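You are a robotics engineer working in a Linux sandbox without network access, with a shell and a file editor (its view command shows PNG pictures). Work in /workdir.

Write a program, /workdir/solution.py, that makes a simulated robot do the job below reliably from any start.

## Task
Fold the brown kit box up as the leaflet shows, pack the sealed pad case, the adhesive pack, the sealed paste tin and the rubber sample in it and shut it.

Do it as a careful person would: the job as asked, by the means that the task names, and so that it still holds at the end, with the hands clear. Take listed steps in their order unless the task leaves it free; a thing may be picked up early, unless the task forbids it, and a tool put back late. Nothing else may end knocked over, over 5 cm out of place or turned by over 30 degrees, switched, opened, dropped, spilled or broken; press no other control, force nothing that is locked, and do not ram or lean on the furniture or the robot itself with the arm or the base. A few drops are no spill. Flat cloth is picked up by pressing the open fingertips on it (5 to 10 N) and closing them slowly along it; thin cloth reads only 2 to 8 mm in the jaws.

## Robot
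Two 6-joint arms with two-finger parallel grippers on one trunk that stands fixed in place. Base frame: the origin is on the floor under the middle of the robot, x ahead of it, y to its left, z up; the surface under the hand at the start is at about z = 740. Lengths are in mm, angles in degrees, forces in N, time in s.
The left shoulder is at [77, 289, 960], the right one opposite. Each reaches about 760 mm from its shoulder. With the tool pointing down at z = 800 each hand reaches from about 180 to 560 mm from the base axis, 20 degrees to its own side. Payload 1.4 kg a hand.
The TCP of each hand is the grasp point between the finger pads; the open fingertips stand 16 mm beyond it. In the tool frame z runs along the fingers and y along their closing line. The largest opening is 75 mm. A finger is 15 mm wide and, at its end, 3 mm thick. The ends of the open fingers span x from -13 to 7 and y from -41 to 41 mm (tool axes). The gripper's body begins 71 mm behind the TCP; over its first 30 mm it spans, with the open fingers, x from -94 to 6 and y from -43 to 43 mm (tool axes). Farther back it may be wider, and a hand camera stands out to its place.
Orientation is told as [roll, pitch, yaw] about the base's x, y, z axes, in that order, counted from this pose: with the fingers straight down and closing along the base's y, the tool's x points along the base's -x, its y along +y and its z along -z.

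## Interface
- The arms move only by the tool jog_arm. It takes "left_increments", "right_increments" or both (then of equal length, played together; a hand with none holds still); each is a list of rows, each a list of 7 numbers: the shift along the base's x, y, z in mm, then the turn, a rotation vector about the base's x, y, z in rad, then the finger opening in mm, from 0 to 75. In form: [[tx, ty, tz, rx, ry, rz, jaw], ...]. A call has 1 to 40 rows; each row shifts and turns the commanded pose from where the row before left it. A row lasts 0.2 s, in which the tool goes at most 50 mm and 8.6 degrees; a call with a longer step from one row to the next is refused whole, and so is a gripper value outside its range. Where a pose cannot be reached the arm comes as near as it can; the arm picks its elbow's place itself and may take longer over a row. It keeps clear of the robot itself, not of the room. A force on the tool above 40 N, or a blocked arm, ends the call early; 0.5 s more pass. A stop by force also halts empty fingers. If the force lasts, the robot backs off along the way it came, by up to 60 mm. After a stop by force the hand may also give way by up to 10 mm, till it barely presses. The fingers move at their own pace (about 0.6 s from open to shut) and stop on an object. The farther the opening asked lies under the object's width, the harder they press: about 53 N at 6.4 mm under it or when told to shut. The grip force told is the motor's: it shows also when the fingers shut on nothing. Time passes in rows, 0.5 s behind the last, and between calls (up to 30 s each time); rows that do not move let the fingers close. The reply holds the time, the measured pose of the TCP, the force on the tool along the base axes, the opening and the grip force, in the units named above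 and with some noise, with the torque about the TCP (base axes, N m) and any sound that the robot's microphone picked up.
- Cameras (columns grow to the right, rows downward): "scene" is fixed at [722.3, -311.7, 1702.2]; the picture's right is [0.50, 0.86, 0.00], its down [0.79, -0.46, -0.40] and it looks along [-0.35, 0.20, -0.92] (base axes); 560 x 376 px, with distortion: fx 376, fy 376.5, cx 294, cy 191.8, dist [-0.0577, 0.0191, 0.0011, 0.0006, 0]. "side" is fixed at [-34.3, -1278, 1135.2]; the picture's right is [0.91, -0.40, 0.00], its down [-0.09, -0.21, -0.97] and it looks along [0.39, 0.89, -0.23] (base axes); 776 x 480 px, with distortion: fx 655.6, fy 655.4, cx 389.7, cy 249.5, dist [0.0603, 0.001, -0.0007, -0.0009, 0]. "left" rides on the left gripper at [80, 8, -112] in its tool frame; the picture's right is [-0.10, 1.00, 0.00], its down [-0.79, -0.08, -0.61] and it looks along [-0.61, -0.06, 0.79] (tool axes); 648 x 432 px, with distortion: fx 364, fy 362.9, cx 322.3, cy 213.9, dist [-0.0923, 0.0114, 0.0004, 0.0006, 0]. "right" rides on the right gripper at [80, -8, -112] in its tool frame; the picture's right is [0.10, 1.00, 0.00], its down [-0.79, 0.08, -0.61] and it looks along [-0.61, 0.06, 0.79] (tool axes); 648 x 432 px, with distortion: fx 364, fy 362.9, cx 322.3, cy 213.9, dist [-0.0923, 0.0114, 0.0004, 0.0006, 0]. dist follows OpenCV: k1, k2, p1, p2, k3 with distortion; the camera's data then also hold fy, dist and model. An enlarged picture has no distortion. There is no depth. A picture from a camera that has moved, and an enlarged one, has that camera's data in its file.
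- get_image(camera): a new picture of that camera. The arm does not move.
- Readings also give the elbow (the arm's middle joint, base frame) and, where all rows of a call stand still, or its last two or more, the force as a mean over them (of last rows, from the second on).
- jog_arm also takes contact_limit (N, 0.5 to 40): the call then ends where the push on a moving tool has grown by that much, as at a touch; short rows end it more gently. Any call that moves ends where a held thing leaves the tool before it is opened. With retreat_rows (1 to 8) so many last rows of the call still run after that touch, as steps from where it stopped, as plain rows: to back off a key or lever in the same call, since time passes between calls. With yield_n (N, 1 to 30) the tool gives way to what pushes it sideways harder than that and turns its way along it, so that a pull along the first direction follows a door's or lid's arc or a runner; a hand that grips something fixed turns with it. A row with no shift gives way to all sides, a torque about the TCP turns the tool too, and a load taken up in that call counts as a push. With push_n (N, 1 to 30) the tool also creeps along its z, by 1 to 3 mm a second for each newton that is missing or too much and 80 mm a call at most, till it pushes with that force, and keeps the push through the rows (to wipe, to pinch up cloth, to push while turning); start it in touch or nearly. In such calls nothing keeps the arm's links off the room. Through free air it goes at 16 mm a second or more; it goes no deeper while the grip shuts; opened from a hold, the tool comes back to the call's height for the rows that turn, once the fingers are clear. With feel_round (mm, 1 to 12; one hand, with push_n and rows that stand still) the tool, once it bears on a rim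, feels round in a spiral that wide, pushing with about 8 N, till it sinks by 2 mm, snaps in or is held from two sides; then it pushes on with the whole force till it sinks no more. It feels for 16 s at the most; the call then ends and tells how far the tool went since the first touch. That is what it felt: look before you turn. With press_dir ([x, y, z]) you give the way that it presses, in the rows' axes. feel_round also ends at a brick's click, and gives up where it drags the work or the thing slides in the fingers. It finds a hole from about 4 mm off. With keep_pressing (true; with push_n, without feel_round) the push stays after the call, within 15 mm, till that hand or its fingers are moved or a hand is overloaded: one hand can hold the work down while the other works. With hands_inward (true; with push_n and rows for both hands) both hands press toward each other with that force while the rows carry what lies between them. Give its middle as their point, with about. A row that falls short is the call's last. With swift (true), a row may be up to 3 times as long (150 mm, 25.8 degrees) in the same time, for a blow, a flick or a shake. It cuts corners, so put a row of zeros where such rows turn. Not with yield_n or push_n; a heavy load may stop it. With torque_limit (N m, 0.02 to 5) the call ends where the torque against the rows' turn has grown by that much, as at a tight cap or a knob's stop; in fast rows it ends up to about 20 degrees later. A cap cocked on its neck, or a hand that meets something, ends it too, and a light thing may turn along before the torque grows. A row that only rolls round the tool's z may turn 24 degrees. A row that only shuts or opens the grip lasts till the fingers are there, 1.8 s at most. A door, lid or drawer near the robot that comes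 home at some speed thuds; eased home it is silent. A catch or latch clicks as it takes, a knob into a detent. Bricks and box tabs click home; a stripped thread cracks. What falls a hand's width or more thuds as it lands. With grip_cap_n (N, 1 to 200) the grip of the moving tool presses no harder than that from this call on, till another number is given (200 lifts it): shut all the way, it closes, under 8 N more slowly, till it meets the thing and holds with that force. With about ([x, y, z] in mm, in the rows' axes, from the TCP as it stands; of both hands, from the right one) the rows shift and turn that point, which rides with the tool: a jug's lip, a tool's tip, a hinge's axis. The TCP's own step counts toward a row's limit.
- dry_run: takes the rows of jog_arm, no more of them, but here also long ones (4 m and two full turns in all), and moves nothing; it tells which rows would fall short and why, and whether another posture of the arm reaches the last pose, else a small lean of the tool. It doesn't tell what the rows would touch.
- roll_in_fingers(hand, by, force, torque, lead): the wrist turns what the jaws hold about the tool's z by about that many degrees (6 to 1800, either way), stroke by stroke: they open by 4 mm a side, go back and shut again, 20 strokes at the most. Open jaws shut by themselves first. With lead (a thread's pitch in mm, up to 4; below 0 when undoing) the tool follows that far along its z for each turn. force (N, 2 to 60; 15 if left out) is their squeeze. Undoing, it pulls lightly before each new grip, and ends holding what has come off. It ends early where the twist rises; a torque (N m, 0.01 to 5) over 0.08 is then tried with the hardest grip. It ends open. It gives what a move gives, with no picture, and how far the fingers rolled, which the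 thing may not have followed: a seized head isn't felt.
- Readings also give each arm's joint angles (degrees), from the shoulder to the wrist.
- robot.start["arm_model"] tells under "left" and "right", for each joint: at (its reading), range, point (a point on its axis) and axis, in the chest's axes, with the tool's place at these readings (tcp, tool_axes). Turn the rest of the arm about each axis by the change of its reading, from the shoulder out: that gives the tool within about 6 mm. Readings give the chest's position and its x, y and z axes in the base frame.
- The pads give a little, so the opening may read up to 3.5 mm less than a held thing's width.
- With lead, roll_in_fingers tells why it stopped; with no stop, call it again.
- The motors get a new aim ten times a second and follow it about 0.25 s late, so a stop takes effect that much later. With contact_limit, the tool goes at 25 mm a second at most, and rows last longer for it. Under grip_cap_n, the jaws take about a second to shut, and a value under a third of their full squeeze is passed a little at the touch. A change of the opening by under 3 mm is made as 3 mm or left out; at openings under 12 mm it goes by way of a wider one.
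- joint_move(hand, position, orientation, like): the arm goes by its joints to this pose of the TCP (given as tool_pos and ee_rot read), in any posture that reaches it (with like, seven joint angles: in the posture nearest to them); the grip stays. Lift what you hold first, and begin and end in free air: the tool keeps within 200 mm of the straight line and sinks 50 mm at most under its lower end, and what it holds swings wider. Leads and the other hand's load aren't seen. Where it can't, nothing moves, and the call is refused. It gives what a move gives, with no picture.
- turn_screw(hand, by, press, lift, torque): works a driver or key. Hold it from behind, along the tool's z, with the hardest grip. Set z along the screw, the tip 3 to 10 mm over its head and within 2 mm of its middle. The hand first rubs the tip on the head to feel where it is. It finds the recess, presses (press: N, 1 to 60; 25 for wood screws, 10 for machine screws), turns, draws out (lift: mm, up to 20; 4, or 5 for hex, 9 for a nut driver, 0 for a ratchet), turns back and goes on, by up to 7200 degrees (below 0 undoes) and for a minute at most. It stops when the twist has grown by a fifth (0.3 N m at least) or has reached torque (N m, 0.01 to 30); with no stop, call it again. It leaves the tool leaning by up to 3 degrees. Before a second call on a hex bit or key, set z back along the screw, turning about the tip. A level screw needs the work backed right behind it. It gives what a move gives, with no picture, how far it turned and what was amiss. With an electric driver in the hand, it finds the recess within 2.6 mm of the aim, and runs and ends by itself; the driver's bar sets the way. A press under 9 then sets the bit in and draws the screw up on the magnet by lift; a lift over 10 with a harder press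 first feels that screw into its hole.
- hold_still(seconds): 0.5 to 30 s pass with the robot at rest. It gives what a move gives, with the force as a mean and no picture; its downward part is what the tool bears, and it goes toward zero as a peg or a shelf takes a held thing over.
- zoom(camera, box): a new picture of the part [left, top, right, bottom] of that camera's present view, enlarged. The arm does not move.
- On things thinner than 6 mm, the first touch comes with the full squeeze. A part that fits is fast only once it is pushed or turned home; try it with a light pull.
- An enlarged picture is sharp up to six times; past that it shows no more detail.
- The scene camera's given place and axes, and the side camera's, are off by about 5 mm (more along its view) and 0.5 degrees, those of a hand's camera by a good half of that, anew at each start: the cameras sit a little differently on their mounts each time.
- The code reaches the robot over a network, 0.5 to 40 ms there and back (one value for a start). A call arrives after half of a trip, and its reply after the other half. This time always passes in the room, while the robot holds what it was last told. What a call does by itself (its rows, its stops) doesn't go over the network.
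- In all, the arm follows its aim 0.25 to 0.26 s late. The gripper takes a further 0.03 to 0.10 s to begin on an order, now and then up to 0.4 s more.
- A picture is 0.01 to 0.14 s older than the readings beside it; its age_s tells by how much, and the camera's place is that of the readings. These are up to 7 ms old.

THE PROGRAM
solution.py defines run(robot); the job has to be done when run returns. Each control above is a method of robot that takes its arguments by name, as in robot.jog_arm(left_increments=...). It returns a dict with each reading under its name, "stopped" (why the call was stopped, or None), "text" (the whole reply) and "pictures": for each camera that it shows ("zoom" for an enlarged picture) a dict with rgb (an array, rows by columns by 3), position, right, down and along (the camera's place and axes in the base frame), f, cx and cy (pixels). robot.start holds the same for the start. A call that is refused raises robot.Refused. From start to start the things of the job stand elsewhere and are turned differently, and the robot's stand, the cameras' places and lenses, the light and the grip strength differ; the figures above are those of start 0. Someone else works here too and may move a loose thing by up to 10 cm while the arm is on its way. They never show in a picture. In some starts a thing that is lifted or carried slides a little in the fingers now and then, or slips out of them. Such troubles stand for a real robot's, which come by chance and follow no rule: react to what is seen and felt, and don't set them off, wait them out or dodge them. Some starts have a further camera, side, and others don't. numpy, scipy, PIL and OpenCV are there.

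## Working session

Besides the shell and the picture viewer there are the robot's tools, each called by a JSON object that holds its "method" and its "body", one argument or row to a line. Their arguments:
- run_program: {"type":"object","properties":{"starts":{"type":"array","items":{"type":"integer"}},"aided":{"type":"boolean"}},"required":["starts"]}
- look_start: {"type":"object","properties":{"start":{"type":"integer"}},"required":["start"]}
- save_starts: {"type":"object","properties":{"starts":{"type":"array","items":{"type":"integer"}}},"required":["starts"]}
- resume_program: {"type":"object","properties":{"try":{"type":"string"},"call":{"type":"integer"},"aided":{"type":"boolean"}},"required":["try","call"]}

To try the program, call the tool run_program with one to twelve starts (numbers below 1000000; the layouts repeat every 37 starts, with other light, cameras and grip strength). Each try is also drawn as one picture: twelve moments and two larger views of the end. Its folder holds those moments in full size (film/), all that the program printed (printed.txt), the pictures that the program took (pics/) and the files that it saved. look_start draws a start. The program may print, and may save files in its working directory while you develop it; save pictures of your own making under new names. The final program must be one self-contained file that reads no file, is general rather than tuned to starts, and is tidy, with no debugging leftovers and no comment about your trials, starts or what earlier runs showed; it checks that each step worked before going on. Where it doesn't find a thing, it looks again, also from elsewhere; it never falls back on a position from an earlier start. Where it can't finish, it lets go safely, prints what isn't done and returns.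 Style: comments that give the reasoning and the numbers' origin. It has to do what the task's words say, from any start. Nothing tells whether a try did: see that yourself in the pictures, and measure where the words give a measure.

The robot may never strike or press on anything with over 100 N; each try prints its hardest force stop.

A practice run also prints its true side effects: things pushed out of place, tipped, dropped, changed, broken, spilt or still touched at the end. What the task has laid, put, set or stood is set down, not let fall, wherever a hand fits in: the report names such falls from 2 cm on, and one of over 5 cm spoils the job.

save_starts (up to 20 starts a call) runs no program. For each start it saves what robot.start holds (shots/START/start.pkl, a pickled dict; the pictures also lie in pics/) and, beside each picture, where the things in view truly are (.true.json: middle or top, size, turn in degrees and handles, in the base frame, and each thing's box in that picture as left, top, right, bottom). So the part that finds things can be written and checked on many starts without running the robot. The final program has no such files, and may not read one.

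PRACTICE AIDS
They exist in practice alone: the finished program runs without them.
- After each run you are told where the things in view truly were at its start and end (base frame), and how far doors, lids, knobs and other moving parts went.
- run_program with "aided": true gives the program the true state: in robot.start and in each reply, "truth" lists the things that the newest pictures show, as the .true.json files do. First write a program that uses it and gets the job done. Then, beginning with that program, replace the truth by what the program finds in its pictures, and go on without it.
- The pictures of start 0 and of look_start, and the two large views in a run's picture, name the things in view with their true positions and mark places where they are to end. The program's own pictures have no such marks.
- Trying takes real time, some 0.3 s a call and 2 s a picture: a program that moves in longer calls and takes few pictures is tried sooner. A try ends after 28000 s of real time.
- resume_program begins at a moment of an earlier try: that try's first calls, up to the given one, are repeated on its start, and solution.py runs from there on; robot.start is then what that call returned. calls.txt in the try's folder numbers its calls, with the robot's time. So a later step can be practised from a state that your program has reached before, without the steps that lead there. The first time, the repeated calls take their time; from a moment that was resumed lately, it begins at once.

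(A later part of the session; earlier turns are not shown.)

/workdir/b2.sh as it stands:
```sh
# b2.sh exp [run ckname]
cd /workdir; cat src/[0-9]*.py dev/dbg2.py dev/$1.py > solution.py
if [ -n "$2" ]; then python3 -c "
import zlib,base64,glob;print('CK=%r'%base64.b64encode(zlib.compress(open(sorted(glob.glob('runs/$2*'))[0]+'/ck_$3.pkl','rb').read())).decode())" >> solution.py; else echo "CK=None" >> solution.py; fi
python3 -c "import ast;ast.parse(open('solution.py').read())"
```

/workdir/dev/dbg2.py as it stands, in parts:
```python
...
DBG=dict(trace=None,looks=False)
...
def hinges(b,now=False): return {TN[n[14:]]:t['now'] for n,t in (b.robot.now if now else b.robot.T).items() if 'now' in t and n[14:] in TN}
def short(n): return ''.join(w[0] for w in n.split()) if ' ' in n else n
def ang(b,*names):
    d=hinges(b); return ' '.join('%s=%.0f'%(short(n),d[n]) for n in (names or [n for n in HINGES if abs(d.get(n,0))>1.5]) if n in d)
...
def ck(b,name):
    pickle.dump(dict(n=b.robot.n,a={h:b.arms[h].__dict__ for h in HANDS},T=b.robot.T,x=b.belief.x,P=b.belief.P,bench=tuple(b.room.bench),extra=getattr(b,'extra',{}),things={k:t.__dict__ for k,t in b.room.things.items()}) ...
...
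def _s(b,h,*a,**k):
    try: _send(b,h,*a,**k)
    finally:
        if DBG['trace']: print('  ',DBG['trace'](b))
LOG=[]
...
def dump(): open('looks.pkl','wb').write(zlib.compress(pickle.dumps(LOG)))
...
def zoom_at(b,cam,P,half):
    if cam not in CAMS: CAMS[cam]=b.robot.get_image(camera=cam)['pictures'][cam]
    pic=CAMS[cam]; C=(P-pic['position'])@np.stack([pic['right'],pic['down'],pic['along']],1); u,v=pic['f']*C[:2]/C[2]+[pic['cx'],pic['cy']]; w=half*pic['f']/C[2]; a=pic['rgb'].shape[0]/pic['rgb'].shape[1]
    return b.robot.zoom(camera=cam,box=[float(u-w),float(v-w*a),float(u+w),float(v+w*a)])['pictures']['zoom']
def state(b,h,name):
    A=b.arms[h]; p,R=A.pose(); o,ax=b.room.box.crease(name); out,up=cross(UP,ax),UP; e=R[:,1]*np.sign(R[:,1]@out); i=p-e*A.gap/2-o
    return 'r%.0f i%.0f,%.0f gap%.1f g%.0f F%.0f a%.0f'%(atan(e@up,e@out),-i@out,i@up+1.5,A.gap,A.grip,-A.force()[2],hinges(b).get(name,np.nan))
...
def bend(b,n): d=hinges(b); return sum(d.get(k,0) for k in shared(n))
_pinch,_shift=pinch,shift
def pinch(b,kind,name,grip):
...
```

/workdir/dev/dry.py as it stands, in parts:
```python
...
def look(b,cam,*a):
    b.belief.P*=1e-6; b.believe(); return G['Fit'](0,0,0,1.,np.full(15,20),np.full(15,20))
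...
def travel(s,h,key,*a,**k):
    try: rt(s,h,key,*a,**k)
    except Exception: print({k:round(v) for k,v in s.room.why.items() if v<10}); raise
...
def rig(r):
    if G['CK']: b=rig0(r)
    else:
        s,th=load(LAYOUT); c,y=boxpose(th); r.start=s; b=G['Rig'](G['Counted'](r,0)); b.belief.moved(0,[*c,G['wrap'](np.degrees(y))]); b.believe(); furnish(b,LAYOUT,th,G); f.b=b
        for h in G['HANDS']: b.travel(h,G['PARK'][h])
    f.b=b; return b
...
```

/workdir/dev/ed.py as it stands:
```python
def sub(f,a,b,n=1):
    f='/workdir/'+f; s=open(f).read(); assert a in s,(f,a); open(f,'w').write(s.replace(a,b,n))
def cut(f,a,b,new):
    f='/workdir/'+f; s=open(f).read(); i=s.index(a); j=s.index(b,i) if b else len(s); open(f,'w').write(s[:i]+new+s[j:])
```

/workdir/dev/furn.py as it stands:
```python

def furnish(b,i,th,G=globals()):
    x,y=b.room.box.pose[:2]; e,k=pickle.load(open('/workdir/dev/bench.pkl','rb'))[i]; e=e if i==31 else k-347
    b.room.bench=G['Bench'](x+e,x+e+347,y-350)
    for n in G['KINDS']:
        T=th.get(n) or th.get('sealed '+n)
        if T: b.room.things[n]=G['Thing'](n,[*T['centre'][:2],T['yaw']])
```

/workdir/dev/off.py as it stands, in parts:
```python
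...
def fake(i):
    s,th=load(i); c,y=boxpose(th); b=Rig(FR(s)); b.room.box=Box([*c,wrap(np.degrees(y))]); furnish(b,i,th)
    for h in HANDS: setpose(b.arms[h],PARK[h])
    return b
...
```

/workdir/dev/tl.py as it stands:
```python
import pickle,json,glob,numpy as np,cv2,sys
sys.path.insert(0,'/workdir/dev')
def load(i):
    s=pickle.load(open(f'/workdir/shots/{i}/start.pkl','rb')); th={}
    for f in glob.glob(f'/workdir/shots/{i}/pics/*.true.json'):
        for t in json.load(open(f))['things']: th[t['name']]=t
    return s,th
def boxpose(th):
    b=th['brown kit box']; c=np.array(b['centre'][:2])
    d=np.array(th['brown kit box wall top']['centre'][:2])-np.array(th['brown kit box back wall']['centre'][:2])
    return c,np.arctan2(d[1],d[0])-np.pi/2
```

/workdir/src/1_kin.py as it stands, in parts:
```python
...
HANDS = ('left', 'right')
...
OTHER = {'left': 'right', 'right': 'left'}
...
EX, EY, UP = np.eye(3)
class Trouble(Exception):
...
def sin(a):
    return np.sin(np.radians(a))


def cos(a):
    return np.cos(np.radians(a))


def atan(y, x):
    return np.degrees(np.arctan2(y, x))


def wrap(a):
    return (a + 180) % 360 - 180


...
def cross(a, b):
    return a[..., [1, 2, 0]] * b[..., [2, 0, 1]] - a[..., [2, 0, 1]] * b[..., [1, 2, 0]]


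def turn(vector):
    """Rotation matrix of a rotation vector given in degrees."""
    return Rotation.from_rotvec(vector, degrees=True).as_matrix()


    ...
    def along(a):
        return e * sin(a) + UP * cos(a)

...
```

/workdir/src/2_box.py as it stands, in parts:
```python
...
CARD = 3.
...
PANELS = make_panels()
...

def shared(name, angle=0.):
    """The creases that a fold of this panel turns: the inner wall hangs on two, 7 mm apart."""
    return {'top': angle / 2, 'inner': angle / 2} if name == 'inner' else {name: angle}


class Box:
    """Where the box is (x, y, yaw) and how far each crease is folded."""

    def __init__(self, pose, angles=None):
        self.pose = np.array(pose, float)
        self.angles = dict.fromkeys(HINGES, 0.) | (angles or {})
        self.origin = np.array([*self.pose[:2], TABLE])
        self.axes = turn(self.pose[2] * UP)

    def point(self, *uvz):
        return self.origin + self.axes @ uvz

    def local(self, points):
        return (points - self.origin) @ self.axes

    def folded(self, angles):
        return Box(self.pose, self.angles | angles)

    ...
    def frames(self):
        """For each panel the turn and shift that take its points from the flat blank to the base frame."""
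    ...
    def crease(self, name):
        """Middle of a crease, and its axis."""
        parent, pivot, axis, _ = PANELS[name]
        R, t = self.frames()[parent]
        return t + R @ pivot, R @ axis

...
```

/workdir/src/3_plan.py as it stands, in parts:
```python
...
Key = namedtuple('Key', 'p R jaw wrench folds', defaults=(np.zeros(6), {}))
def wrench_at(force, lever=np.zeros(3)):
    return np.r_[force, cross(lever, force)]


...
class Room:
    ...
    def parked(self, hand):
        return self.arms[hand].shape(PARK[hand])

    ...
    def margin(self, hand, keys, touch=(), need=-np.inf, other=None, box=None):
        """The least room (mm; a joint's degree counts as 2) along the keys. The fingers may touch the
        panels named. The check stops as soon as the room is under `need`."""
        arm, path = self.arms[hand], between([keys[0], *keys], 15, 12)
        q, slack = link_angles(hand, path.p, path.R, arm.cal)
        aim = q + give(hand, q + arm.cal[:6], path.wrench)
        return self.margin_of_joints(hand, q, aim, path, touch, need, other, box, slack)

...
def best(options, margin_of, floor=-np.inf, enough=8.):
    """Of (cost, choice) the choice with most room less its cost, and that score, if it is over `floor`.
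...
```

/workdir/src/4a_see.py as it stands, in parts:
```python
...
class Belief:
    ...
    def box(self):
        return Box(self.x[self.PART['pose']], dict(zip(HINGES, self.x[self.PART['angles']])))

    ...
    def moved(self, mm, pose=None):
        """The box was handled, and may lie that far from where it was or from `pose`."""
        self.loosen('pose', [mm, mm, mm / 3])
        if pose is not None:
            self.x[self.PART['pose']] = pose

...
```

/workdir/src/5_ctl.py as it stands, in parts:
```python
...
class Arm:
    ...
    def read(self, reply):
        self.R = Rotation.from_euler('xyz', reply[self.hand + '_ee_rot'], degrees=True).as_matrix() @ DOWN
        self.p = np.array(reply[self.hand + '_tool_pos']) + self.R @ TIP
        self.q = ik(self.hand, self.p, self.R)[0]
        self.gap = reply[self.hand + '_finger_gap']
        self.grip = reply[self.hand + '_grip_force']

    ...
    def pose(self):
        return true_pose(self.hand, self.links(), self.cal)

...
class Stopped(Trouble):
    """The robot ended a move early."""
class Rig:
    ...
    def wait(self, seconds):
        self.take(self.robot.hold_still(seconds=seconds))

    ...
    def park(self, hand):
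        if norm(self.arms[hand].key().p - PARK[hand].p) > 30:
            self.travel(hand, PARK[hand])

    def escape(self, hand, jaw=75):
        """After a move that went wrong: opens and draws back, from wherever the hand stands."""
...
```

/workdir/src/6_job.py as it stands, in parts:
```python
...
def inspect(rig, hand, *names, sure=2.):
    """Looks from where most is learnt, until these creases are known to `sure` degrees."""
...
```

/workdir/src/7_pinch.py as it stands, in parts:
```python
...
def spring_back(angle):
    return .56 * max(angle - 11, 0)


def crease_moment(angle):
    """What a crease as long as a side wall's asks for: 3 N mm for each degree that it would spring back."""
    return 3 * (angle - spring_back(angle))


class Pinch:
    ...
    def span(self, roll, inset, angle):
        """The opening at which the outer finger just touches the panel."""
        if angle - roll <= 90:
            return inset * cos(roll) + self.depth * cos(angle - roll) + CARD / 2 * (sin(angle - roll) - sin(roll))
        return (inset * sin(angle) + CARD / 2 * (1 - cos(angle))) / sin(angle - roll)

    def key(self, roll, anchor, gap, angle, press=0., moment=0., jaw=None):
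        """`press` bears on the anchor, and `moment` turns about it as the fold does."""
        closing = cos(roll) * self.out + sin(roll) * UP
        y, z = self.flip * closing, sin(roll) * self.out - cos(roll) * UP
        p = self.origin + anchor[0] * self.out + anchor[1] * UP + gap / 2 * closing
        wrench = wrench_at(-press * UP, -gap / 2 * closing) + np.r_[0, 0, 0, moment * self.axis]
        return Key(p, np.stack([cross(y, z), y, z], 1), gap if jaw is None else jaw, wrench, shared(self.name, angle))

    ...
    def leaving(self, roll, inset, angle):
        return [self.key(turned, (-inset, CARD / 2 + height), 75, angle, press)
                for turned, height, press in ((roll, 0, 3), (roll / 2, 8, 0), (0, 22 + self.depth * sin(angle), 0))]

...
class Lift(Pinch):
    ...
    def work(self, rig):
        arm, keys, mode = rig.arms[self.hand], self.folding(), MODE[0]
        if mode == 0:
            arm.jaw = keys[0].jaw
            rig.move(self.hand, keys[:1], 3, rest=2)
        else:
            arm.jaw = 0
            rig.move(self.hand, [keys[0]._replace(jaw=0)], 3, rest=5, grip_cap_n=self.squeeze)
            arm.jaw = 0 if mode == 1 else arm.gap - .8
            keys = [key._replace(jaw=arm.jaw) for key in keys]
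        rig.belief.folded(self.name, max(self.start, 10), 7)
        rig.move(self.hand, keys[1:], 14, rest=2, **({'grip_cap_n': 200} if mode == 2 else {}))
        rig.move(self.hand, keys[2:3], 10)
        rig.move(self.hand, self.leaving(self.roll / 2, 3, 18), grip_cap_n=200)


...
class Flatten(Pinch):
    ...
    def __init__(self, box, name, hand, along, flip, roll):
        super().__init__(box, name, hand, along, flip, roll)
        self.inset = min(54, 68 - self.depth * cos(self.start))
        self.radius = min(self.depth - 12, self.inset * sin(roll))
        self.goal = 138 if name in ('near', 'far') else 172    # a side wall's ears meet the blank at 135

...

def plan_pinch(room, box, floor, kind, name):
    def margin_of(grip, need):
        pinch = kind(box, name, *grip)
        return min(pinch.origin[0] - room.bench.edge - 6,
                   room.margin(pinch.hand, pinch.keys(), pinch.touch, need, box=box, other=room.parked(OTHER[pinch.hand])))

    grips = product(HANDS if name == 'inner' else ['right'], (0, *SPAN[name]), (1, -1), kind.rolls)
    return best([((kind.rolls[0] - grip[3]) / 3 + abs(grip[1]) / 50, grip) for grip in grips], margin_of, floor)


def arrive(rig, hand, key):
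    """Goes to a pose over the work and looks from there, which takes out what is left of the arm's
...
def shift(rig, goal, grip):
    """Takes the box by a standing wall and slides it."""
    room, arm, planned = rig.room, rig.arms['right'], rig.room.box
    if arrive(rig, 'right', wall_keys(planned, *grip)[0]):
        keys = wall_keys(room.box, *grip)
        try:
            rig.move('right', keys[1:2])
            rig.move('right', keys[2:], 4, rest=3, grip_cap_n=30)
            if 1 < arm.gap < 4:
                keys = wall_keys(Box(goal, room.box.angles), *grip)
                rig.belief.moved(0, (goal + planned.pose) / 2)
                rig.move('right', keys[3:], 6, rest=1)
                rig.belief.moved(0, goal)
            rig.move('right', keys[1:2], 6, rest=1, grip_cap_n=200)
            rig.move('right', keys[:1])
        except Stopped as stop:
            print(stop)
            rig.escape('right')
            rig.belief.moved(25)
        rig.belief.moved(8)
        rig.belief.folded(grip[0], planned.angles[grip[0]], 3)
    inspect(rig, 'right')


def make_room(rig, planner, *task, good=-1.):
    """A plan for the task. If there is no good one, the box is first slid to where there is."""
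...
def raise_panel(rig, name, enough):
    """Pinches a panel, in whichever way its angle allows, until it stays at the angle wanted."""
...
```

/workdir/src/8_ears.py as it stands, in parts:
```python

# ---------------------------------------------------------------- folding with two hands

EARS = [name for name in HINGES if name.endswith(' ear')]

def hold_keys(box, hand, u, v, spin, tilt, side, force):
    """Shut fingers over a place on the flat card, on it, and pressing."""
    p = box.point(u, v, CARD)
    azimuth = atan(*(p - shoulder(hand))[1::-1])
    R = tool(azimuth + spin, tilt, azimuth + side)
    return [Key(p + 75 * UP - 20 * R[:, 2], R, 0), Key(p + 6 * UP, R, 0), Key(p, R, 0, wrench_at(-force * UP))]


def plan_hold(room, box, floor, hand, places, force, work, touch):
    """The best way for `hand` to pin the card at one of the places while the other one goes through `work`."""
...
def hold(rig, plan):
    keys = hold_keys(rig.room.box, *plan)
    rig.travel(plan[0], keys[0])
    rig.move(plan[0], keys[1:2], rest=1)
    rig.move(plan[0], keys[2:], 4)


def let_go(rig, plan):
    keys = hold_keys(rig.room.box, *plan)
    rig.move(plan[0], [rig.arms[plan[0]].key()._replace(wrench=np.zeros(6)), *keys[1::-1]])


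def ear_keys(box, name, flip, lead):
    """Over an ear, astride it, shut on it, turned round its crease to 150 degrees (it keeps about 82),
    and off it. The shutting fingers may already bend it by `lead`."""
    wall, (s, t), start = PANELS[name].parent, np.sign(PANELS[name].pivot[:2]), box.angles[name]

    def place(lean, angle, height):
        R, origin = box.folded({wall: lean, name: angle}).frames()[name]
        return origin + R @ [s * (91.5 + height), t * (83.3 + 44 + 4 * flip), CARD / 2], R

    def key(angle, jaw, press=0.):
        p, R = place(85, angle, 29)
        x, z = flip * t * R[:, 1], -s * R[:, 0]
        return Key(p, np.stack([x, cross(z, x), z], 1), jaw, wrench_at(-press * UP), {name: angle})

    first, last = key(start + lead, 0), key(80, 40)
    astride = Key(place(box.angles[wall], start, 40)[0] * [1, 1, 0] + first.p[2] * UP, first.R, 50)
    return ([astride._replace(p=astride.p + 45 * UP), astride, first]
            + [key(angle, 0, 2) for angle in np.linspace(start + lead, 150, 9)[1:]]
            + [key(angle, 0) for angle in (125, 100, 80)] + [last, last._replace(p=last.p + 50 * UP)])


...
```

```bash
cd /workdir; python3 - <<'EOF'
exec(open('dev/ed.py').read())
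cut('src/8_ears.py','def ear_keys',None,'''def ear_keys(box, name, hand, flip, lead):
    """Over an ear, astride it, shut on it, turned round its crease to 150 degrees (it keeps about 82),
    and off it. The shutting fingers may already bend it by `lead`. The hand presses the side wall
    down along its whole length, so that the box does not turn along."""
    wall, (s, t), start = PANELS[name].parent, np.sign(PANELS[name].pivot[:2]), box.angles[name]

    def place(lean, angle, height):
        R, origin = box.folded({wall: lean, name: angle}).frames()[name]
        return origin + R @ [s * (91.5 + height), t * (83.3 + 44 + 4 * flip), CARD / 2], R

    def key(angle, jaw, press=0.):
        p, R = place(89, angle, 29)
        x, z = flip * t * R[:, 1], -s * R[:, 0]
        return Key(p, np.stack([x, cross(z, x), z], 1), jaw, wrench_at(-press * UP, box.crease(wall)[0] - p), {name: angle})

    first, last = key(start + lead, 0), key(80, 40)
    astride = Key(place(box.angles[wall], start, 40)[0] * [1, 1, 0] + first.p[2] * UP, first.R, 50)
    return ([astride._replace(p=astride.p + 45 * UP), astride, first]
            + [key(angle, 0, EARP[0]) for angle in np.linspace(start + lead, 150, 8)]
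            + [key(angle, 0, press) for angle, press in ((125, 7), (100, 5), (80, 0))] + [last, last._replace(p=last.p + 50 * UP)])


EARP = [10]


def plan_ear(room, box, floor, name):
    def margin_of(grip, need):
        return room.margin(grip[0], ear_keys(box, name, *grip), (name, PANELS[name].parent), need, room.parked(OTHER[grip[0]]), box)

    return best([(grip[2] / 10 + (grip[0] == 'left'), grip) for grip in product(HANDS, (1, -1), (0, 15, 30))], margin_of, floor)


def fold_ear(rig, name, grip):
    hand, wall = grip[0], PANELS[name].parent
    if arrive(rig, hand, ear_keys(rig.room.box, name, *grip)[0]):
        keys = ear_keys(rig.room.box, name, *grip)
        try:
            rig.move(hand, keys[1:2])
            rig.move(hand, keys[2:3], 4, rest=3)
            if rig.arms[hand].gap < 1:
                raise Stopped(f'the {name} was not caught')
            rig.belief.folded(name, 80, 12)
            for k in keys[3:11]: rig.move(hand, [k], 14)
            rig.wait(3)
            rig.move(hand, keys[11:14], 14)
            rig.move(hand, keys[14:15], rest=2)
            rig.move(hand, keys[15:])
        except Stopped as stop:
            print(stop)
            rig.escape(hand)
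        rig.belief.moved(10)
        rig.belief.folded(wall, rig.room.box.angles[wall], 3)
    inspect(rig, hand, name, sure=3)
''')
sub('src/7_pinch.py',"rig.move('right', keys[2:], 4, rest=3, grip_cap_n=30)\n            if 1 < arm.gap < 4:","rig.move('right', keys[2:], 4, rest=3)\n            if 1 < arm.gap < 5:")
cut('dev/dbg2.py','_pinch,_shift=',None,'''def tpose(b):
    t=b.robot.T.get('brown kit box'); return np.r_[t['centre'][:2],wrap(t['yaw']+180)] if t and 'yaw' in t else np.zeros(3)
def logged(f,label,what):
    def g(b,*a):
        p0=tpose(b); S=[]; mv=b.move
        def move(h,*x,**k):
            try: mv(h,*x,**k)
            finally: A=b.arms[h]; S.append('%.0f/%.0f/%s'%(A.gap,A.grip,what(b,a,p0)))
        b.move=move
        try: return f(b,*a)
        finally: del b.move; print(label(*a),'|',*S,'=>',what(b,a,p0),'d',*np.round(tpose(b)-p0).astype(int),'t%.0f'%b.robot.t)
    return g
def hs(b,*n): d=hinges(b); return ','.join('%.0f'%d.get(k,np.nan) for k in n)
pinch=logged(pinch,lambda k,n,g:'%s %s %s'%(k.__name__,short(n),g),lambda b,a,p:hs(b,*(('front','top','inner') if a[1]=='inner' else a[1:2])))
shift=logged(shift,lambda g,grip:'shift %s %s'%(g.round(),grip),lambda b,a,p:hs(b,a[1][0]))
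fold_ear=logged(fold_ear,lambda n,g:'ear %s %s'%(short(n),g),lambda b,a,p:hs(b,a[0],PANELS[a[0]].parent)+',y%.0f'%(tpose(b)-p)[2])
''')
EOF
cat > dev/y2.py <<'EOF'
def run(robot):
    b=rig(robot); b.look('scene')
    for n in EARS[::-1]:
        try: fold_ear(b,n,make_room(b,plan_ear,n))
        except Trouble as e: print('TROUBLE',e)
    print(ang(b)); ck(b,'ears'); dump()
EOF
cat > /tmp/t.py <<'EOF'
exec(open('/workdir/dev/off.py').read())
for i in range(37):
    b=fake(i); r=b.room; r.box=r.box.folded({'near':75,'far':75}); out=[]; t=time.time()
    for n in EARS:
        p,s=plan_ear(r,r.box,-np.inf,n); out.append('%s %.0f'%(p and p[0][0],s))
    print(i,*out,end=' | ')
EOF
python3 /tmp/t.py; sh b2.sh y2 049_start33 sides; python3 dev/dry.py 2>&1 | cut -c1-150 | tail
```

```text
0 r 8 r 8 None -inf r 8 | 1 r 8 r 8 None -inf None -inf | 2 r 6 r 8 l 7 r 8 | 3 r 8 r 8 None -inf r 8 | 4 None -inf r 8 r 7 r 8 | 5 r 8 r 6 r 6 r 8 | 6 l 7 r 6 None -inf r 8 | 7 r 8 r 8 r 6 r 8 | 8 l 6 None -inf r -10 r 8 | 9 r 8 r 8 r 8 r 8 | 10 r 8 r 8 None -inf r 8 | 11 None -inf r -2 r -1 r 8 | 12 r 8 r 8 None -inf r -7 | 13 r 8 r 8 r 8 r 8 | 14 l 6 r 6 None -inf r 8 | 15 r 8 r 8 None -inf None -inf | 16 r 8 r 8 r 6 r 8 | 17 r 8 r 8 None -inf None -inf | 18 None -inf r 8 l 7 r 8 | 19 r 8 r 6 None -inf r 8 | 20 r 8 r 8 r 6 r 8 | 21 r 8 r 8 r 1 r 8 | 22 r 5 r 1 r 6 r 8 | 23 r 8 r 8 None -inf None -inf | 24 l 7 r 5 None -inf r 8 | 25 None -inf r 6 None -inf r 8 | 26 r 8 r 8 None -inf r 8 | 27 r 8 r 8 None -inf r 8 | 28 r 8 r 8 None -inf r 8 | 29 l 6 r 8 None -inf None -inf | 30 None -inf r 6 None -inf None -inf | 31 r 8 r 8 r 6 r 8 | 32 r 8 r 8 r 8 r 8 | 33 r 8 r 6 r 5 r 8 | 34 r 8 r 8 r 3 r 8 | 35 r 8 r 8 None -inf r 8 | 36 r -18 None -inf r 6 r 8 | ear fbe ('right', 1, 0) | 50/0/0,75,y0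 2/0/0,75,y0 2/0/0,75,y0 2/0/0,75,y0 2/0/0,75,y0 2/0/0,75,y0 2/0/0,75,y0 2/0/0,75,y0 2/0/0,75,y0 2/0/0,75,y0 2/0
ear ffe ('right', 1, 15) | 50/0/0,75,y0 2/0/0,75,y0 2/0/0,75,y0 2/0/0,75,y0 2/0/0,75,y0 2/0/0,75,y0 2/0/0,75,y0 2/0/0,75,y0 2/0/0,75,y0 2/0/0,75,y0 2/
ear nbe ('right', -1, 15) | 50/0/0,74,y0 2/0/0,74,y0 2/0/0,74,y0 2/0/0,74,y0 2/0/0,74,y0 2/0/0,74,y0 2/0/0,74,y0 2/0/0,74,y0 2/0/0,74,y0 2/0/0,74,y0 2
ear nfe ('right', -1, 0) | 50/0/0,74,y0 2/0/0,74,y0 2/0/0,74,y0 2/0/0,74,y0 2/0/0,74,y0 2/0/0,74,y0 2/0/0,74,y0 2/0/0,74,y0 2/0/0,74,y0 2/0/0,74,y0 2/
near=74 nfe=80 nbe=80 far=75 ffe=80 fbe=80
```

{"method": "resume_program", "body": {
  "try": "049_start33",
  "call": 110,
  "aided": true
}}

```text
start 33: the program ran to its end; ended at 302 s after 73 calls; force stops 0; side effects: none; picture: runs/050_start33/film.png
truly, at the start (base frame, mm): brown kit box middle [395.0, -208.0, 741.0], turned 160.0 degrees; sealed pad case middle [507.0, 35.0, 749.0], turned 76.0 degrees; brown kit box inside top [395.0, -210.0, 743.0], turned 160.0 degrees; adhesive pack middle [636.0, 83.0, 750.0], turned -141.0 degrees; sealed paste tin middle [348.0, 70.0, 749.0], turned -6.0 degrees; rubber sample middle [280.0, 130.0, 749.0], turned 110.0 degrees; brown kit box right side middle [284.0, -168.0, 741.0], turned to -0.0 degrees (shut 90.0, open 0.0); brown kit box front wall middle [434.0, -102.0, 741.0], turned to -0.0 degrees (shut 90.0, open 0.0); brown kit box right front ear middle [323.0, -62.0, 741.0], turned to -0.0 degrees (shut 90.0, open 0.0); brown kit box wall top middle [445.0, -74.0, 741.0], turned to -0.0 degrees (shut 90.0, open 0.0); brown kit box back wall middle [357.0, -315.0, 741.0], turned to -0.0 degrees (shut 90.0, open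 0.0); brown kit box inner wall middle [455.0, -46.0, 741.0], turned to -0.0 degrees (shut 90.0, open 0.0); brown kit box right back ear middle [246.0, -273.0, 741.0], turned to 0.0 degrees (shut 90.0, open 0.0); brown kit box left side middle [506.0, -249.0, 741.0], turned to 0.0 degrees (shut 90.0, open 0.0); brown kit box left front ear middle [545.0, -143.0, 741.0], turned to -0.0 degrees (shut 90.0, open 0.0); brown kit box left back ear middle [468.0, -354.0, 741.0], turned to 0.0 degrees (shut 90.0, open 0.0)
truly, at the end (base frame, mm): brown kit box middle [392.0, -210.0, 742.0], turned 163.0 degrees; sealed pad case middle [507.0, 35.0, 749.0], turned 76.0 degrees; brown kit box inside top [391.0, -212.0, 743.0], turned 163.0 degrees; adhesive pack middle [636.0, 83.0, 750.0], turned -141.0 degrees; sealed paste tin middle [348.0, 70.0, 749.0], turned -6.0 degrees; rubber sample middle [280.0, 130.0, 749.0], turned 110.0 degrees; brown kit box right front ear middle [349.0, -104.0, 774.0], turned to 77.6 degrees (shut 90.0, open 0.0); brown kit box right side middle [297.0, -182.0, 767.0], turned to 75.2 degrees (shut 90.0, open 0.0); brown kit box front wall middle [424.0, -102.0, 742.0], turned to 0.8 degrees (shut 90.0, open 0.0); brown kit box wall top middle [432.0, -73.0, 742.0], turned to 0.0 degrees (shut 90.0, open 0.0); brown kit box left front ear middle [485.0, -145.0, 775.0], turned to 77.4 degrees (shut 90.0, open 0.0); brown kit box inner wall middle [441.0, -45.0, 743.0], turned to -0.0 degrees (shut 90.0, open 0.0); brown kit box right back ear middle [298.0, -277.0, 774.0], turned to 75.9 degrees (shut 90.0, open 0.0); brown kit box left side middle [486.0, -238.0, 767.0], turned to 74.6 degrees (shut 90.0, open 0.0); brown kit box left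 back ear middle [434.0, -315.0, 775.0], turned to 79.7 degrees (shut 90.0, open 0.0); brown kit box back wall middle [359.0, -319.0, 742.0], turned to -0.1 degrees (shut 90.0, open 0.0)
truly, parts that move: brown kit box right side turns from 90 (shut) to 0 (open) degrees: -0 at the start, -0 to 129.5 on the way, 75.2 at the end; brown kit box front wall turns from 90 (shut) to 0 (open) degrees: -0 at the start, -0 to 0.9 on the way, 0.8 at the end; brown kit box right front ear turns from 90 (shut) to 0 (open) degrees: -0 at the start, -1 to 147.9 on the way, 77.6 at the end; brown kit box wall top turns from 90 (shut) to 0 (open) degrees: -0 at the start, -0.1 to -0 on the way, 0 at the end; brown kit box back wall turns from 90 (shut) to 0 (open) degrees: -0 at the start, -0.9 to 0.8 on the way, -0.1 at the end; brown kit box inner wall turns from 90 (shut) to 0 (open) degrees: -0 at the start, -0.1 to -0 on the way, -0 at the end; brown kit box right back ear turns from 90 (shut) to 0 (open) degrees: 0 at the start, 0 to 145.7 on the way, 75.9 at the end; brown kit box left side turns from 90 (shut) to 0 (open) degrees: 0 at the start, 0 to 129.6 on the way, 74.6 at the end
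ear fbe ('right', 1, 0) | 50/0/0,74,y0 2/53/0,88,y0 2/53/-0,88,y-1 2/53/19,89,y-1 2/53/41,89,y-1 2/52/62,89,y-1 2/53/83,90,y-1 2/53/104,90,y-1 2/53/126,90,y-1 2/53/148,90,y-1 2/53/81,88,y-1 40/0/80,75,y-1 40/0/80,75,y-1 => 80,75,y-1 d -1 0 -1 t210
ear ffe ('right', 1, 15) | 50/0/-0,75,y0 2/35/12,88,y2 2/35/12,88,y2 2/35/30,88,y2 2/35/49,88,y2 2/35/68,88,y2 2/36/88,88,y2 2/36/107,89,y2 2/36/127,89,y2 2/36/144,89,y2 2/36/78,87,y3 40/0/77,75,y3 40/0/77,75,y3 => 77,75,y3 d -2 -3 3 t240
ear nbe ('right', -1, 15) | 49/0/0,74,y0 2/30/12,90,y3 2/53/11,90,y4 2/53/28,90,y4 2/53/48,91,y4 2/53/67,91,y4 2/54/87,91,y4 2/53/106,92,y4 2/53/126,92,y4 2/53/145,92,y4 2/53/76,90,y4 40/0/76,75,y4 40/0/76,75,y4 => 76,75,y4 d -3 6 4 t270
ear nfe ('right', -1, 0) | 50/0/-0,75,y0 2/53/-1,89,y-1 2/53/-1,90,y-1 2/53/19,91,y-1 2/52/40,91,y-1 2/53/61,91,y-1 2/53/83,91,y-1 2/53/105,91,y-1 2/53/126,92,y-1 2/53/147,91,y-2 2/53/78,90,y-3 40/0/78,75,y-3 40/0/78,75,y-3 => 78,75,y-3 d -3 -3 -3 t302
near=75 nfe=78 nbe=76 far=75 ffe=77 fbe=80
CK ears 183
```

```bash
cd /workdir
python3 - <<'EOF'
exec(open('dev/ed.py').read())
s=open('src/8_ears.py').read(); i=s.index('def hold_keys'); j=s.index('def ear_keys')
open('src/9_front.py','w').write('''

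# ---------------------------------------------------------------- the front wall, with two hands

'''+s[i:j]+'''def front_keys(box, along, flip, lean):
    """The inner fingertip pushes the standing inner wall just above its foot, which lifts the front wall
    with it. Then it slides on, presses the inner wall down into the box and squeezes it home against
    the outer finger."""
    u, v = box.axes[:, 0], box.axes[:, 1]
    keys, start = [], box.angles['inner']
    #        front top inner  spot  off  roll  gap   push (inward, down)
    for front, top, inner, spot, off, roll, gap, inward, down in (
            (0, 0, start, 70, 20, 42, 0, 0, 0), (0, 0, start, 10, 12, 42, 0, 0, 0), (0, 0, start + 5, 10, 2, 42, 0, 2, 0),
            (20, 0, 80, 11, 2, 40, 0, 3, 0), (45, 0, 82, 12, 2, 35, 0, 3.5, 1), (70, 0, 85, 14, 1, 30, 12, 3, 3),
            (86, 0, 95, 20, 0, 25, 30, 2, 5), (89, 15, 105, 28, 0, 18, 40, 0, 5), (89, 40, 105, 32, 0, 10, 34, 0, 4),
            (89, 65, 95, 34, 0, 4, 24, 0, 2), (89, 90, 90, 34, 0, 0, 10, 0, 2)):
        folds = {'front': front, 'top': top, 'inner': inner}
        R, t = box.folded(folds).frames()['inner']
        tilt = turn(-roll * u) @ turn(lean * v)
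        y, z = tilt @ v, -tilt @ UP
        p = t + R @ [along, 146.3 + spot, -off] + gap / 2 * y
        keys.append(Key(p, np.stack([flip * cross(y, z), flip * y, z], 1), gap, wrench_at(-inward * v - down * UP, -gap / 2 * y), folds))
    return keys + [keys[-1]._replace(jaw=0), keys[-1]._replace(jaw=40, wrench=np.zeros(6)),
                   Key(keys[-1].p + 65 * UP, keys[-1].R, 40, folds=keys[-1].folds)]


def plan_front(room, box, floor, name):
    touch = 'front', 'top', 'inner', 'near front ear', 'far front ear'

    def margin_of(grip, need):
        return room.margin('left', front_keys(box, *grip), touch, need, room.parked('right'), box)

    grip, score = best([(abs(grip[0]) / 20 + abs(grip[2]) / 8, grip) for grip in product((0, -30), (1, -1), (0, -15, -30))], margin_of, floor)
    if grip is None:
        return None, floor
    pin, other = plan_hold(room, box, floor, 'right', [(grip[0], 0), (grip[0], -25)], 14, front_keys(box, *grip), touch)
    return pin and (grip, pin), min(score, other)
''')
open('src/8_ears.py','w').write((s[:i]+s[j:]).replace('folding with two hands','the ears'))
cut('src/2_box.py','def shared','class Box','''def shared(name, angle=0.):
    return {name: angle}


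''')
EOF
cat > /tmp/t.py <<'EOF'
exec(open('/workdir/dev/off.py').read())
def why(r): return {k:round(v) for k,v in r.why.items() if v<3}
for i in map(int,sys.argv[1:]):
    b=fake(i); r=b.room; box=r.box=r.box.folded({'near':75,'far':75,'inner':70,**dict.fromkeys(EARS,78)}); t=time.time(); print(i,box.pose.round(),plan_front(r,box,-np.inf,0),'%.1f'%(time.time()-t))
    o=[]
    for g in product((0,),(1,-1),(0,-30)):
        r.margin('left',front_keys(box,*g),('front', 'top', 'inner', 'near front ear', 'far front ear'),-np.inf,r.parked('right'),box); o.append((g,why(r)))
    print('  ',*o)
EOF
python3 /tmp/t.py 33 13 0 6 27
```

```text
33 [ 395. -208.  -20.] (((0, 1, -30), ('right', 0, -25, 0, 20, 50, 14)), 4.25) 0.5
   ((0, 1, 0), {'reach': -82, 'joints': -13}) ((0, 1, -30), {}) ((0, -1, 0), {'reach': -7, 'joints': -112}) ((0, -1, -30), {'joints': -61, 'table': -6, 'clutter': 1, 'front': -1, 'top': -2, 'inner': -1, 'near': -15, 'near front ear': -7})
13 [ 413. -274.    7.] (None, -inf) 0.0
   ((0, 1, 0), {'reach': -101, 'joints': -13}) ((0, 1, -30), {'reach': -40, 'joints': -13}) ((0, -1, 0), {'reach': -61, 'joints': -13}) ((0, -1, -30), {'reach': -12, 'joints': -13, 'platform': -4, 'table': -6, 'clutter': -20, 'front': -1, 'top': -1, 'inner': -1, 'near': -17, 'near front ear': -7})
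0 [ 434. -173.    2.] (((-30, 1, -15), ('right', -30, -25, 0, 20, 50, 14)), 4.625) 0.5
   ((0, 1, 0), {'reach': -49, 'joints': -13}) ((0, 1, -30), {}) ((0, -1, 0), {'joints': -55}) ((0, -1, -30), {'joints': -16, 'table': -6, 'front': -1, 'top': -2, 'inner': -1, 'near': -15, 'near front ear': -7})
6 [435. -67. -14.] (((-30, 1, 0), ('right', -30, 0, -70, 20, 0, 14)), 6.5) 0.2
   ((0, 1, 0), {'reach': -11, 'joints': -13}) ((0, 1, -30), {}) ((0, -1, 0), {'joints': -129}) ((0, -1, -30), {'joints': -87, 'table': -6, 'front': -1, 'top': -2, 'inner': -1, 'near': -15, 'near front ear': -7})
27 [ 498. -229.  -24.] (None, -inf) 0.1
   ((0, 1, 0), {'reach': -174, 'joints': -13}) ((0, 1, -30), {'reach': -48, 'joints': -13}) ((0, -1, 0), {'reach': -93, 'joints': -129, 'near': -11}) ((0, -1, -30), {'joints': -86, 'table': -6, 'clutter': -5, 'front': -1, 'top': -2, 'inner': -1, 'near': -15, 'near front ear': -7})
```

```bash
cd /workdir; cat > dev/y3.py <<'EOF'
def run(robot):
    b=rig(robot)
    if 'inner' not in b.extra: raise_panel(b,'inner',56); b.extra['inner']=1; ck(b,'inner')
    grip,pin=make_room(b,plan_front,'front'); print(grip,pin)
    b.park('right'); b.travel('left',front_keys(b.room.box,*grip)[0],1); b.look('left'); hold(b,pin)
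    keys=front_keys(b.room.box,*grip); A=b.arms['left']; p0=tpose(b)
    for i,k in enumerate(keys[1:]):
        try: b.move('left',[k],5,rest=1 if i<10 else 3)
        except Stopped as e: print(e); break
        p,R=A.pose(); print(i+1,hs(b,'front','top','inner','near','far','near front ear','far front ear'),'A',b.room.box.local(p-R[:,1]*grip[1]*A.gap/2).round(),'err',(b.room.box.axes.T@(p-k.p)).round(),'g%.0f/%.0f'%(A.gap,A.grip),tpose(b)-p0)
        if i in(1,4,6,8,10): zoom_at(b,'scene',b.room.box.point(0,90,30),150)
    let_go(b,pin); b.park('left'); print(ang(b)); ck(b,'front'); zoom_at(b,'scene',b.room.box.point(0,50,30),150)
EOF
sh b2.sh y3 050 ears; python3 dev/dry.py 2>&1 | cut -c1-150 | tail -3
```

```text
12 0,0,64,72,76,81,78 A [ 1. 64. 21.] err [1. 1. 1.] g40/0 [0. 0. 0.]
13 0,0,64,72,76,81,78 A [-1. 62. 85.] err [-1. -1. -1.] g40/0 [0. 0. 0.]
inner=64 near=72 nfe=81 nbe=77 far=76 ffe=78 fbe=80
```

{"method": "resume_program", "body": {
  "try": "050_start33",
  "call": 183,
  "aided": true
}}

```text
start 33: the program ran to its end; ended at 548 s after 171 calls; force stops 0; side effects: none; picture: runs/051_start33/film.png
truly, at the start (base frame, mm): brown kit box middle [395.0, -208.0, 741.0], turned 160.0 degrees; sealed pad case middle [507.0, 35.0, 749.0], turned 76.0 degrees; brown kit box inside top [395.0, -210.0, 743.0], turned 160.0 degrees; adhesive pack middle [636.0, 83.0, 750.0], turned -141.0 degrees; sealed paste tin middle [348.0, 70.0, 749.0], turned -6.0 degrees; rubber sample middle [280.0, 130.0, 749.0], turned 110.0 degrees; brown kit box right side middle [284.0, -168.0, 741.0], turned to -0.0 degrees (shut 90.0, open 0.0); brown kit box front wall middle [434.0, -102.0, 741.0], turned to -0.0 degrees (shut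 90.0, open 0.0); brown kit box right front ear middle [323.0, -62.0, 741.0], turned to -0.0 degrees (shut 90.0, open 0.0); brown kit box wall top middle [445.0, -74.0, 741.0], turned to -0.0 degrees (shut 90.0, open 0.0); brown kit box back wall middle [357.0, -315.0, 741.0], turned to -0.0 degrees (shut 90.0, open 0.0); brown kit box inner wall middle [455.0, -46.0, 741.0], turned to -0.0 degrees (shut 90.0, open 0.0); brown kit box right back ear middle [246.0, -273.0, 741.0], turned to 0.0 degrees (shut 90.0, open 0.0); brown kit box left side middle [506.0, -249.0, 741.0], turned to 0.0 degrees (shut 90.0, open 0.0); brown kit box left front ear middle [545.0, -143.0, 741.0], turned to -0.0 degrees (shut 90.0, open 0.0); brown kit box left back ear middle [468.0, -354.0, 741.0], turned to 0.0 degrees (shut 90.0, open 0.0)
truly, at the end (base frame, mm): brown kit box middle [395.0, -193.0, 741.0], turned 162.0 degrees; sealed pad case middle [507.0, 35.0, 749.0], turned 76.0 degrees; brown kit box inside top [395.0, -194.0, 743.0], turned 162.0 degrees; adhesive pack middle [636.0, 83.0, 750.0], turned -141.0 degrees; sealed paste tin middle [348.0, 70.0, 749.0], turned -6.0 degrees; rubber sample middle [280.0, 130.0, 749.0], turned 110.0 degrees; brown kit box right back ear middle [300.0, -256.0, 774.0], turned to 75.8 degrees (shut 90.0, open 0.0); brown kit box right side middle [302.0, -162.0, 767.0], turned to 75.1 degrees (shut 90.0, open 0.0); brown kit box back wall middle [360.0, -300.0, 742.0], turned to 0.1 degrees (shut 90.0, open 0.0); brown kit box left back ear middle [434.0, -299.0, 775.0], turned to 79.5 degrees (shut 90.0, open 0.0); brown kit box right front ear middle [356.0, -89.0, 775.0], turned to 84.1 degrees (shut 90.0, open 0.0); brown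 kit box inner wall middle [432.0, -82.0, 813.0], turned to 57.3 degrees (shut 90.0, open 0.0); brown kit box left side middle [489.0, -224.0, 767.0], turned to 75.2 degrees (shut 90.0, open 0.0); brown kit box front wall middle [428.0, -94.0, 762.0], turned to 50.5 degrees (shut 90.0, open 0.0); brown kit box wall top middle [434.0, -76.0, 785.0], turned to 0.3 degrees (shut 90.0, open 0.0); brown kit box left front ear middle [489.0, -132.0, 775.0], turned to 82.2 degrees (shut 90.0, open 0.0)
truly, parts that move: brown kit box right side turns from 90 (shut) to 0 (open) degrees: -0 at the start, -0 to 92.1 on the way, 75.1 at the end; brown kit box front wall turns from 90 (shut) to 0 (open) degrees: -0 at the start, -0.6 to 95 on the way, 50.5 at the end; brown kit box right front ear turns from 90 (shut) to 0 (open) degrees: -0 at the start, -1 to 147.9 on the way, 84.1 at the end; brown kit box wall top turns from 90 (shut) to 0 (open) degrees: -0 at the start, -1.5 to 7.5 on the way, 0.3 at the end; brown kit box back wall turns from 90 (shut) to 0 (open) degrees: -0 at the start, -0.9 to 0.8 on the way, 0.1 at the end; brown kit box inner wall turns from 90 (shut) to 0 (open) degrees: -0 at the start, -0.1 to 103.5 on the way, 57.3 at the end; brown kit box right back ear turns from 90 (shut) to 0 (open) degrees: 0 at the start, 0 to 145.7 on the way, 75.8 at the end; brown kit box left side turns from 90 (shut) to 0 (open) degrees: 0 at the start, 0 to 90 on the way, 75.2 at the end
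3 74/0/-0,-0,4 => -0,-0,4 d 0 3 0 t321
Lift inner ('right', -45, 1, 22) | 66/0/-0,-0,4 66/0/-0,-0,4 50/11/-0,-1,5 50/7/-0,6,22 50/7/-0,1,16 75/0/-0,-2,4 => -0,-2,4 d 0 0 0 t339
Lift inner ('right', -45, 1, 22) | 65/0/-0,-2,4 64/0/-0,-1,4 51/11/-1,-1,7 50/11/-0,6,24 51/11/-0,0,17 75/0/-0,-1,7 => -0,-1,7 d 1 1 0 t359
Lift inner ('right', -45, 1, 22) | 64/0/-0,-1,7 64/0/-0,-1,7 51/12/-0,-1,8 51/11/-0,6,26 51/11/-0,0,19 75/0/-0,-1,9 => -0,-1,9 d 1 3 -1 t380
Lift inner ('right', -45, 1, 22) | 66/0/-0,-1,9 66/0/-0,-0,9 52/15/-0,-1,10 51/10/-0,6,28 51/10/-0,0,21 75/0/-0,-1,10 => -0,-1,10 d 0 3 0 t399
Lift inner ('right', -45, 1, 22) | 64/0/-0,-1,10 64/0/-0,-1,10 52/15/-0,-1,11 51/11/-0,5,29 50/10/-0,0,22 75/0/-0,-1,11 => -0,-1,11 d 1 3 0 t418
Lift inner ('right', -45, 1, 22) | 65/0/-0,-1,11 65/0/-0,-1,11 50/14/-0,-0,13 50/12/-0,5,32 50/12/-0,0,25 75/0/-0,-1,12 => -0,-1,12 d 0 2 0 t437
Lift inner ('right', -45, 1, 22) | 63/0/-0,-1,12 63/0/-0,-1,12 51/16/-0,-1,14 50/11/-0,5,33 50/11/-0,0,25 75/0/-0,-1,14 => -0,-1,14 d 1 3 0 t458
Lift inner ('right', -45, 1, 22) | 63/0/-0,-1,14 63/0/-0,-1,14 49/15/-0,-1,16 49/15/-0,4,35 49/14/-0,0,27 75/0/-0,-1,14 => -0,-1,14 d 1 1 0 t478
Climb inner ('right', -45, 1, 22) | 66/0/-0,-1,14 66/0/-0,-1,14 2/54/-0,2,84 2/53/-0,4,83 2/52/-0,5,82 2/53/-0,7,103 2/52/0,5,86 75/0/1,1,59 75/0/1,1,59 => 1,1,59 d -2 -2 0 t503
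CK inner 326
(-30, 1, -15) ('right', -30, -25, -70, 20, 0, 14)
1 1,1,59,75,74,78,77 A [-30. 164.   5.] err [0. 1. 1.] g0/40 [0. 0. 0.]
2 1,2,61,75,74,78,77 A [-30. 154.   6.] err [-0.  1. -3.] g0/40 [0. 0. 0.]
3 15,2,61,75,74,78,77 A [-31. 150.  23.] err [ -1.   6. -11.] g0/40 [0. 0. 0.]
4 47,4,68,75,74,78,77 A [-31. 128.  52.] err [-1.  3. -4.] g0/39 [0. 0. 0.]
5 80,4,69,72,72,86,86 A [-31.  93.  64.] err [-1. -2. -2.] g12/0 [0. 0. 0.]
6 94,4,65,73,73,105,104 A [-31.  73.  64.] err [-1.  3.  2.] g30/0 [0. 0. 0.]
7 95,6,65,74,74,106,106 A [-31.  72.  63.] err [-1. 11. 14.] g40/0 [0. 0. 0.]
8 95,7,67,74,74,107,107 A [-30.  71.  62.] err [-0.  8. 27.] g33/0 [0. 0. 0.]
9 95,6,68,74,74,108,108 A [-30.  71.  62.] err [ 0.  2. 35.] g23/0 [0. 0. 0.]
10 95,6,71,75,75,108,108 A [-30.  72.  61.] err [-0. -7. 40.] g10/0 [0. 0. 0.]
11 95,5,73,75,75,108,108 A [-30.  72.  61.] err [  0. -11.  41.] g0/39 [0. 0. 0.]
12 95,7,72,76,76,110,110 A [-29.  70.  62.] err [ 1.  6. 41.] g40/0 [0. 0. 0.]
13 54,2,60,75,75,84,82 A [-26.  68.  94.] err [4. 4. 8.] g40/0 [0. 0. 0.]
front=50 inner=57 near=75 nfe=84 nbe=76 far=75 ffe=82 fbe=80
CK front 353
```

```bash
cd /workdir
python3 - <<'EOF'
exec(open('dev/ed.py').read())
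f='src/7_pinch.py'
sub(f,'''    def key(self, roll, anchor, gap, angle, press=0., moment=0., jaw=None):
        """`press` bears on the anchor, and `moment` turns about it as the fold does."""''','''    def key(self, roll, anchor, gap, angle, press=0., moment=0., jaw=None, inward=0.):
        """The forces `press` and `inward` bear on the anchor, and `moment` turns about it as the fold does."""''')
sub(f,'wrench_at(-press * UP, -gap','wrench_at(-press * UP - inward * self.out, -gap')
cut(f,'        arm, keys, mode =','        rig.move(self.hand, keys[2:3], 10)','''        arm, keys = rig.arms[self.hand], self.folding()
        arm.jaw = 0
        rig.move(self.hand, [keys[0]._replace(jaw=0)], 3, rest=5, grip_cap_n=self.squeeze)
        arm.jaw = arm.gap - .8
        keys = [key._replace(jaw=arm.jaw) for key in keys]
        rig.belief.folded(self.name, max(self.start, 10), 7)
        rig.move(self.hand, keys[1:], 14, rest=2, grip_cap_n=200)
''')
sub(f,"self.leaving(self.roll / 2, 3, 18), grip_cap_n=200)","self.leaving(self.roll / 2, 3, 18))")
cut(f,'        self.goal = 138','def plan_pinch','''        self.goal = 154 if name in ('near', 'far') else 178

    def folding(self):
        keys = []
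        for angle in np.linspace(self.start - 8, self.goal, int((self.goal - self.start) / 11) + 2):
            out = self.inset + self.radius * cos(angle) + CARD / 2 * sin(angle)
            up = self.radius * sin(angle) - CARD / 2 * (1 + cos(angle))
            roll = atan(up, out)
            gap = np.hypot(out, up) if angle - roll > 90 else min(75, self.span(roll, self.inset, angle))
            push = min(crease_moment(angle), 3 * max(angle - self.start, 0)) / self.radius
            keys.append(self.key(roll, (-self.inset, CARD / 2), gap, max(angle, self.start), self.press - roll / 12,
                                 push * (self.radius + self.inset * cos(angle)), inward=min(.65 * push * sin(angle), 3.5)))
        return keys

    def work(self, rig):
        keys, hoped = self.folding(), spring_back(self.goal) + 8
        rig.belief.folded(self.name, (self.start + hoped) / 2, 20)
        for key in keys: rig.move(self.hand, [key, key], 8)
        rig.wait(10)
        rig.belief.folded(self.name, hoped - 4, 12)
        rig.move(self.hand, keys[::-1][:len(keys) * 3 // 4], 8)
        rig.move(self.hand, self.leaving(self.roll * .6, self.inset, hoped))


''')
EOF
cat > dev/y4.py <<'EOF'
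def run(robot):
    b=rig(robot); b.look('scene')
    for n,e in (('far',84),('near',84)):
        DBG['trace']=None
        for k in range(2):
            if b.room.box.bend(n)<e:
                g=make_room(b,plan_pinch,Flatten,n)
                if k==0: DBG['trace']=lambda b:state(b,'right',n) if b.arms['right'].wrench[2]<-12 else ''
                pinch(b,Flatten,n,g); DBG['trace']=None
    print(ang(b)); ck(b,'sides')
    raise_panel(b,'inner',56); ck(b,'inner0')
    pinch(b,Flatten,'inner',make_room(b,plan_pinch,Flatten,'inner')); print(ang(b)); ck(b,'inner')
EOF
sed -i "s/        if DBG\['trace'\]: print('  ',DBG\['trace'\](b))/        t=DBG['trace'] and DBG['trace'](b)\n        if t: print('  ',t)/" dev/dbg2.py
sh b2.sh y4 049_start33 sides; python3 dev/dry.py 2>&1 | cut -c1-150 | tail -3
```

```text
Climb inner ('right', 0, 1, 40) | 66/0/0,0,15 66/0/0,0,15 2/0/0,0,15 2/0/0,0,15 2/0/0,0,15 2/0/0,0,15 2/0/0,0,15 75/0/0,0,15 75/0/0,0,15 => 0,0,71 d 0
Flatten inner ('right', -45, 1, 40) | 75/0/0,0,71 75/0/0,0,71 75/0/0,0,71 75/0/0,0,71 73/0/0,0,71 65/0/0,0,71 57/0/0,0,71 48/0/0,0,71 39/0/0,0,71 32/0
inner=98 near=84 far=84
```

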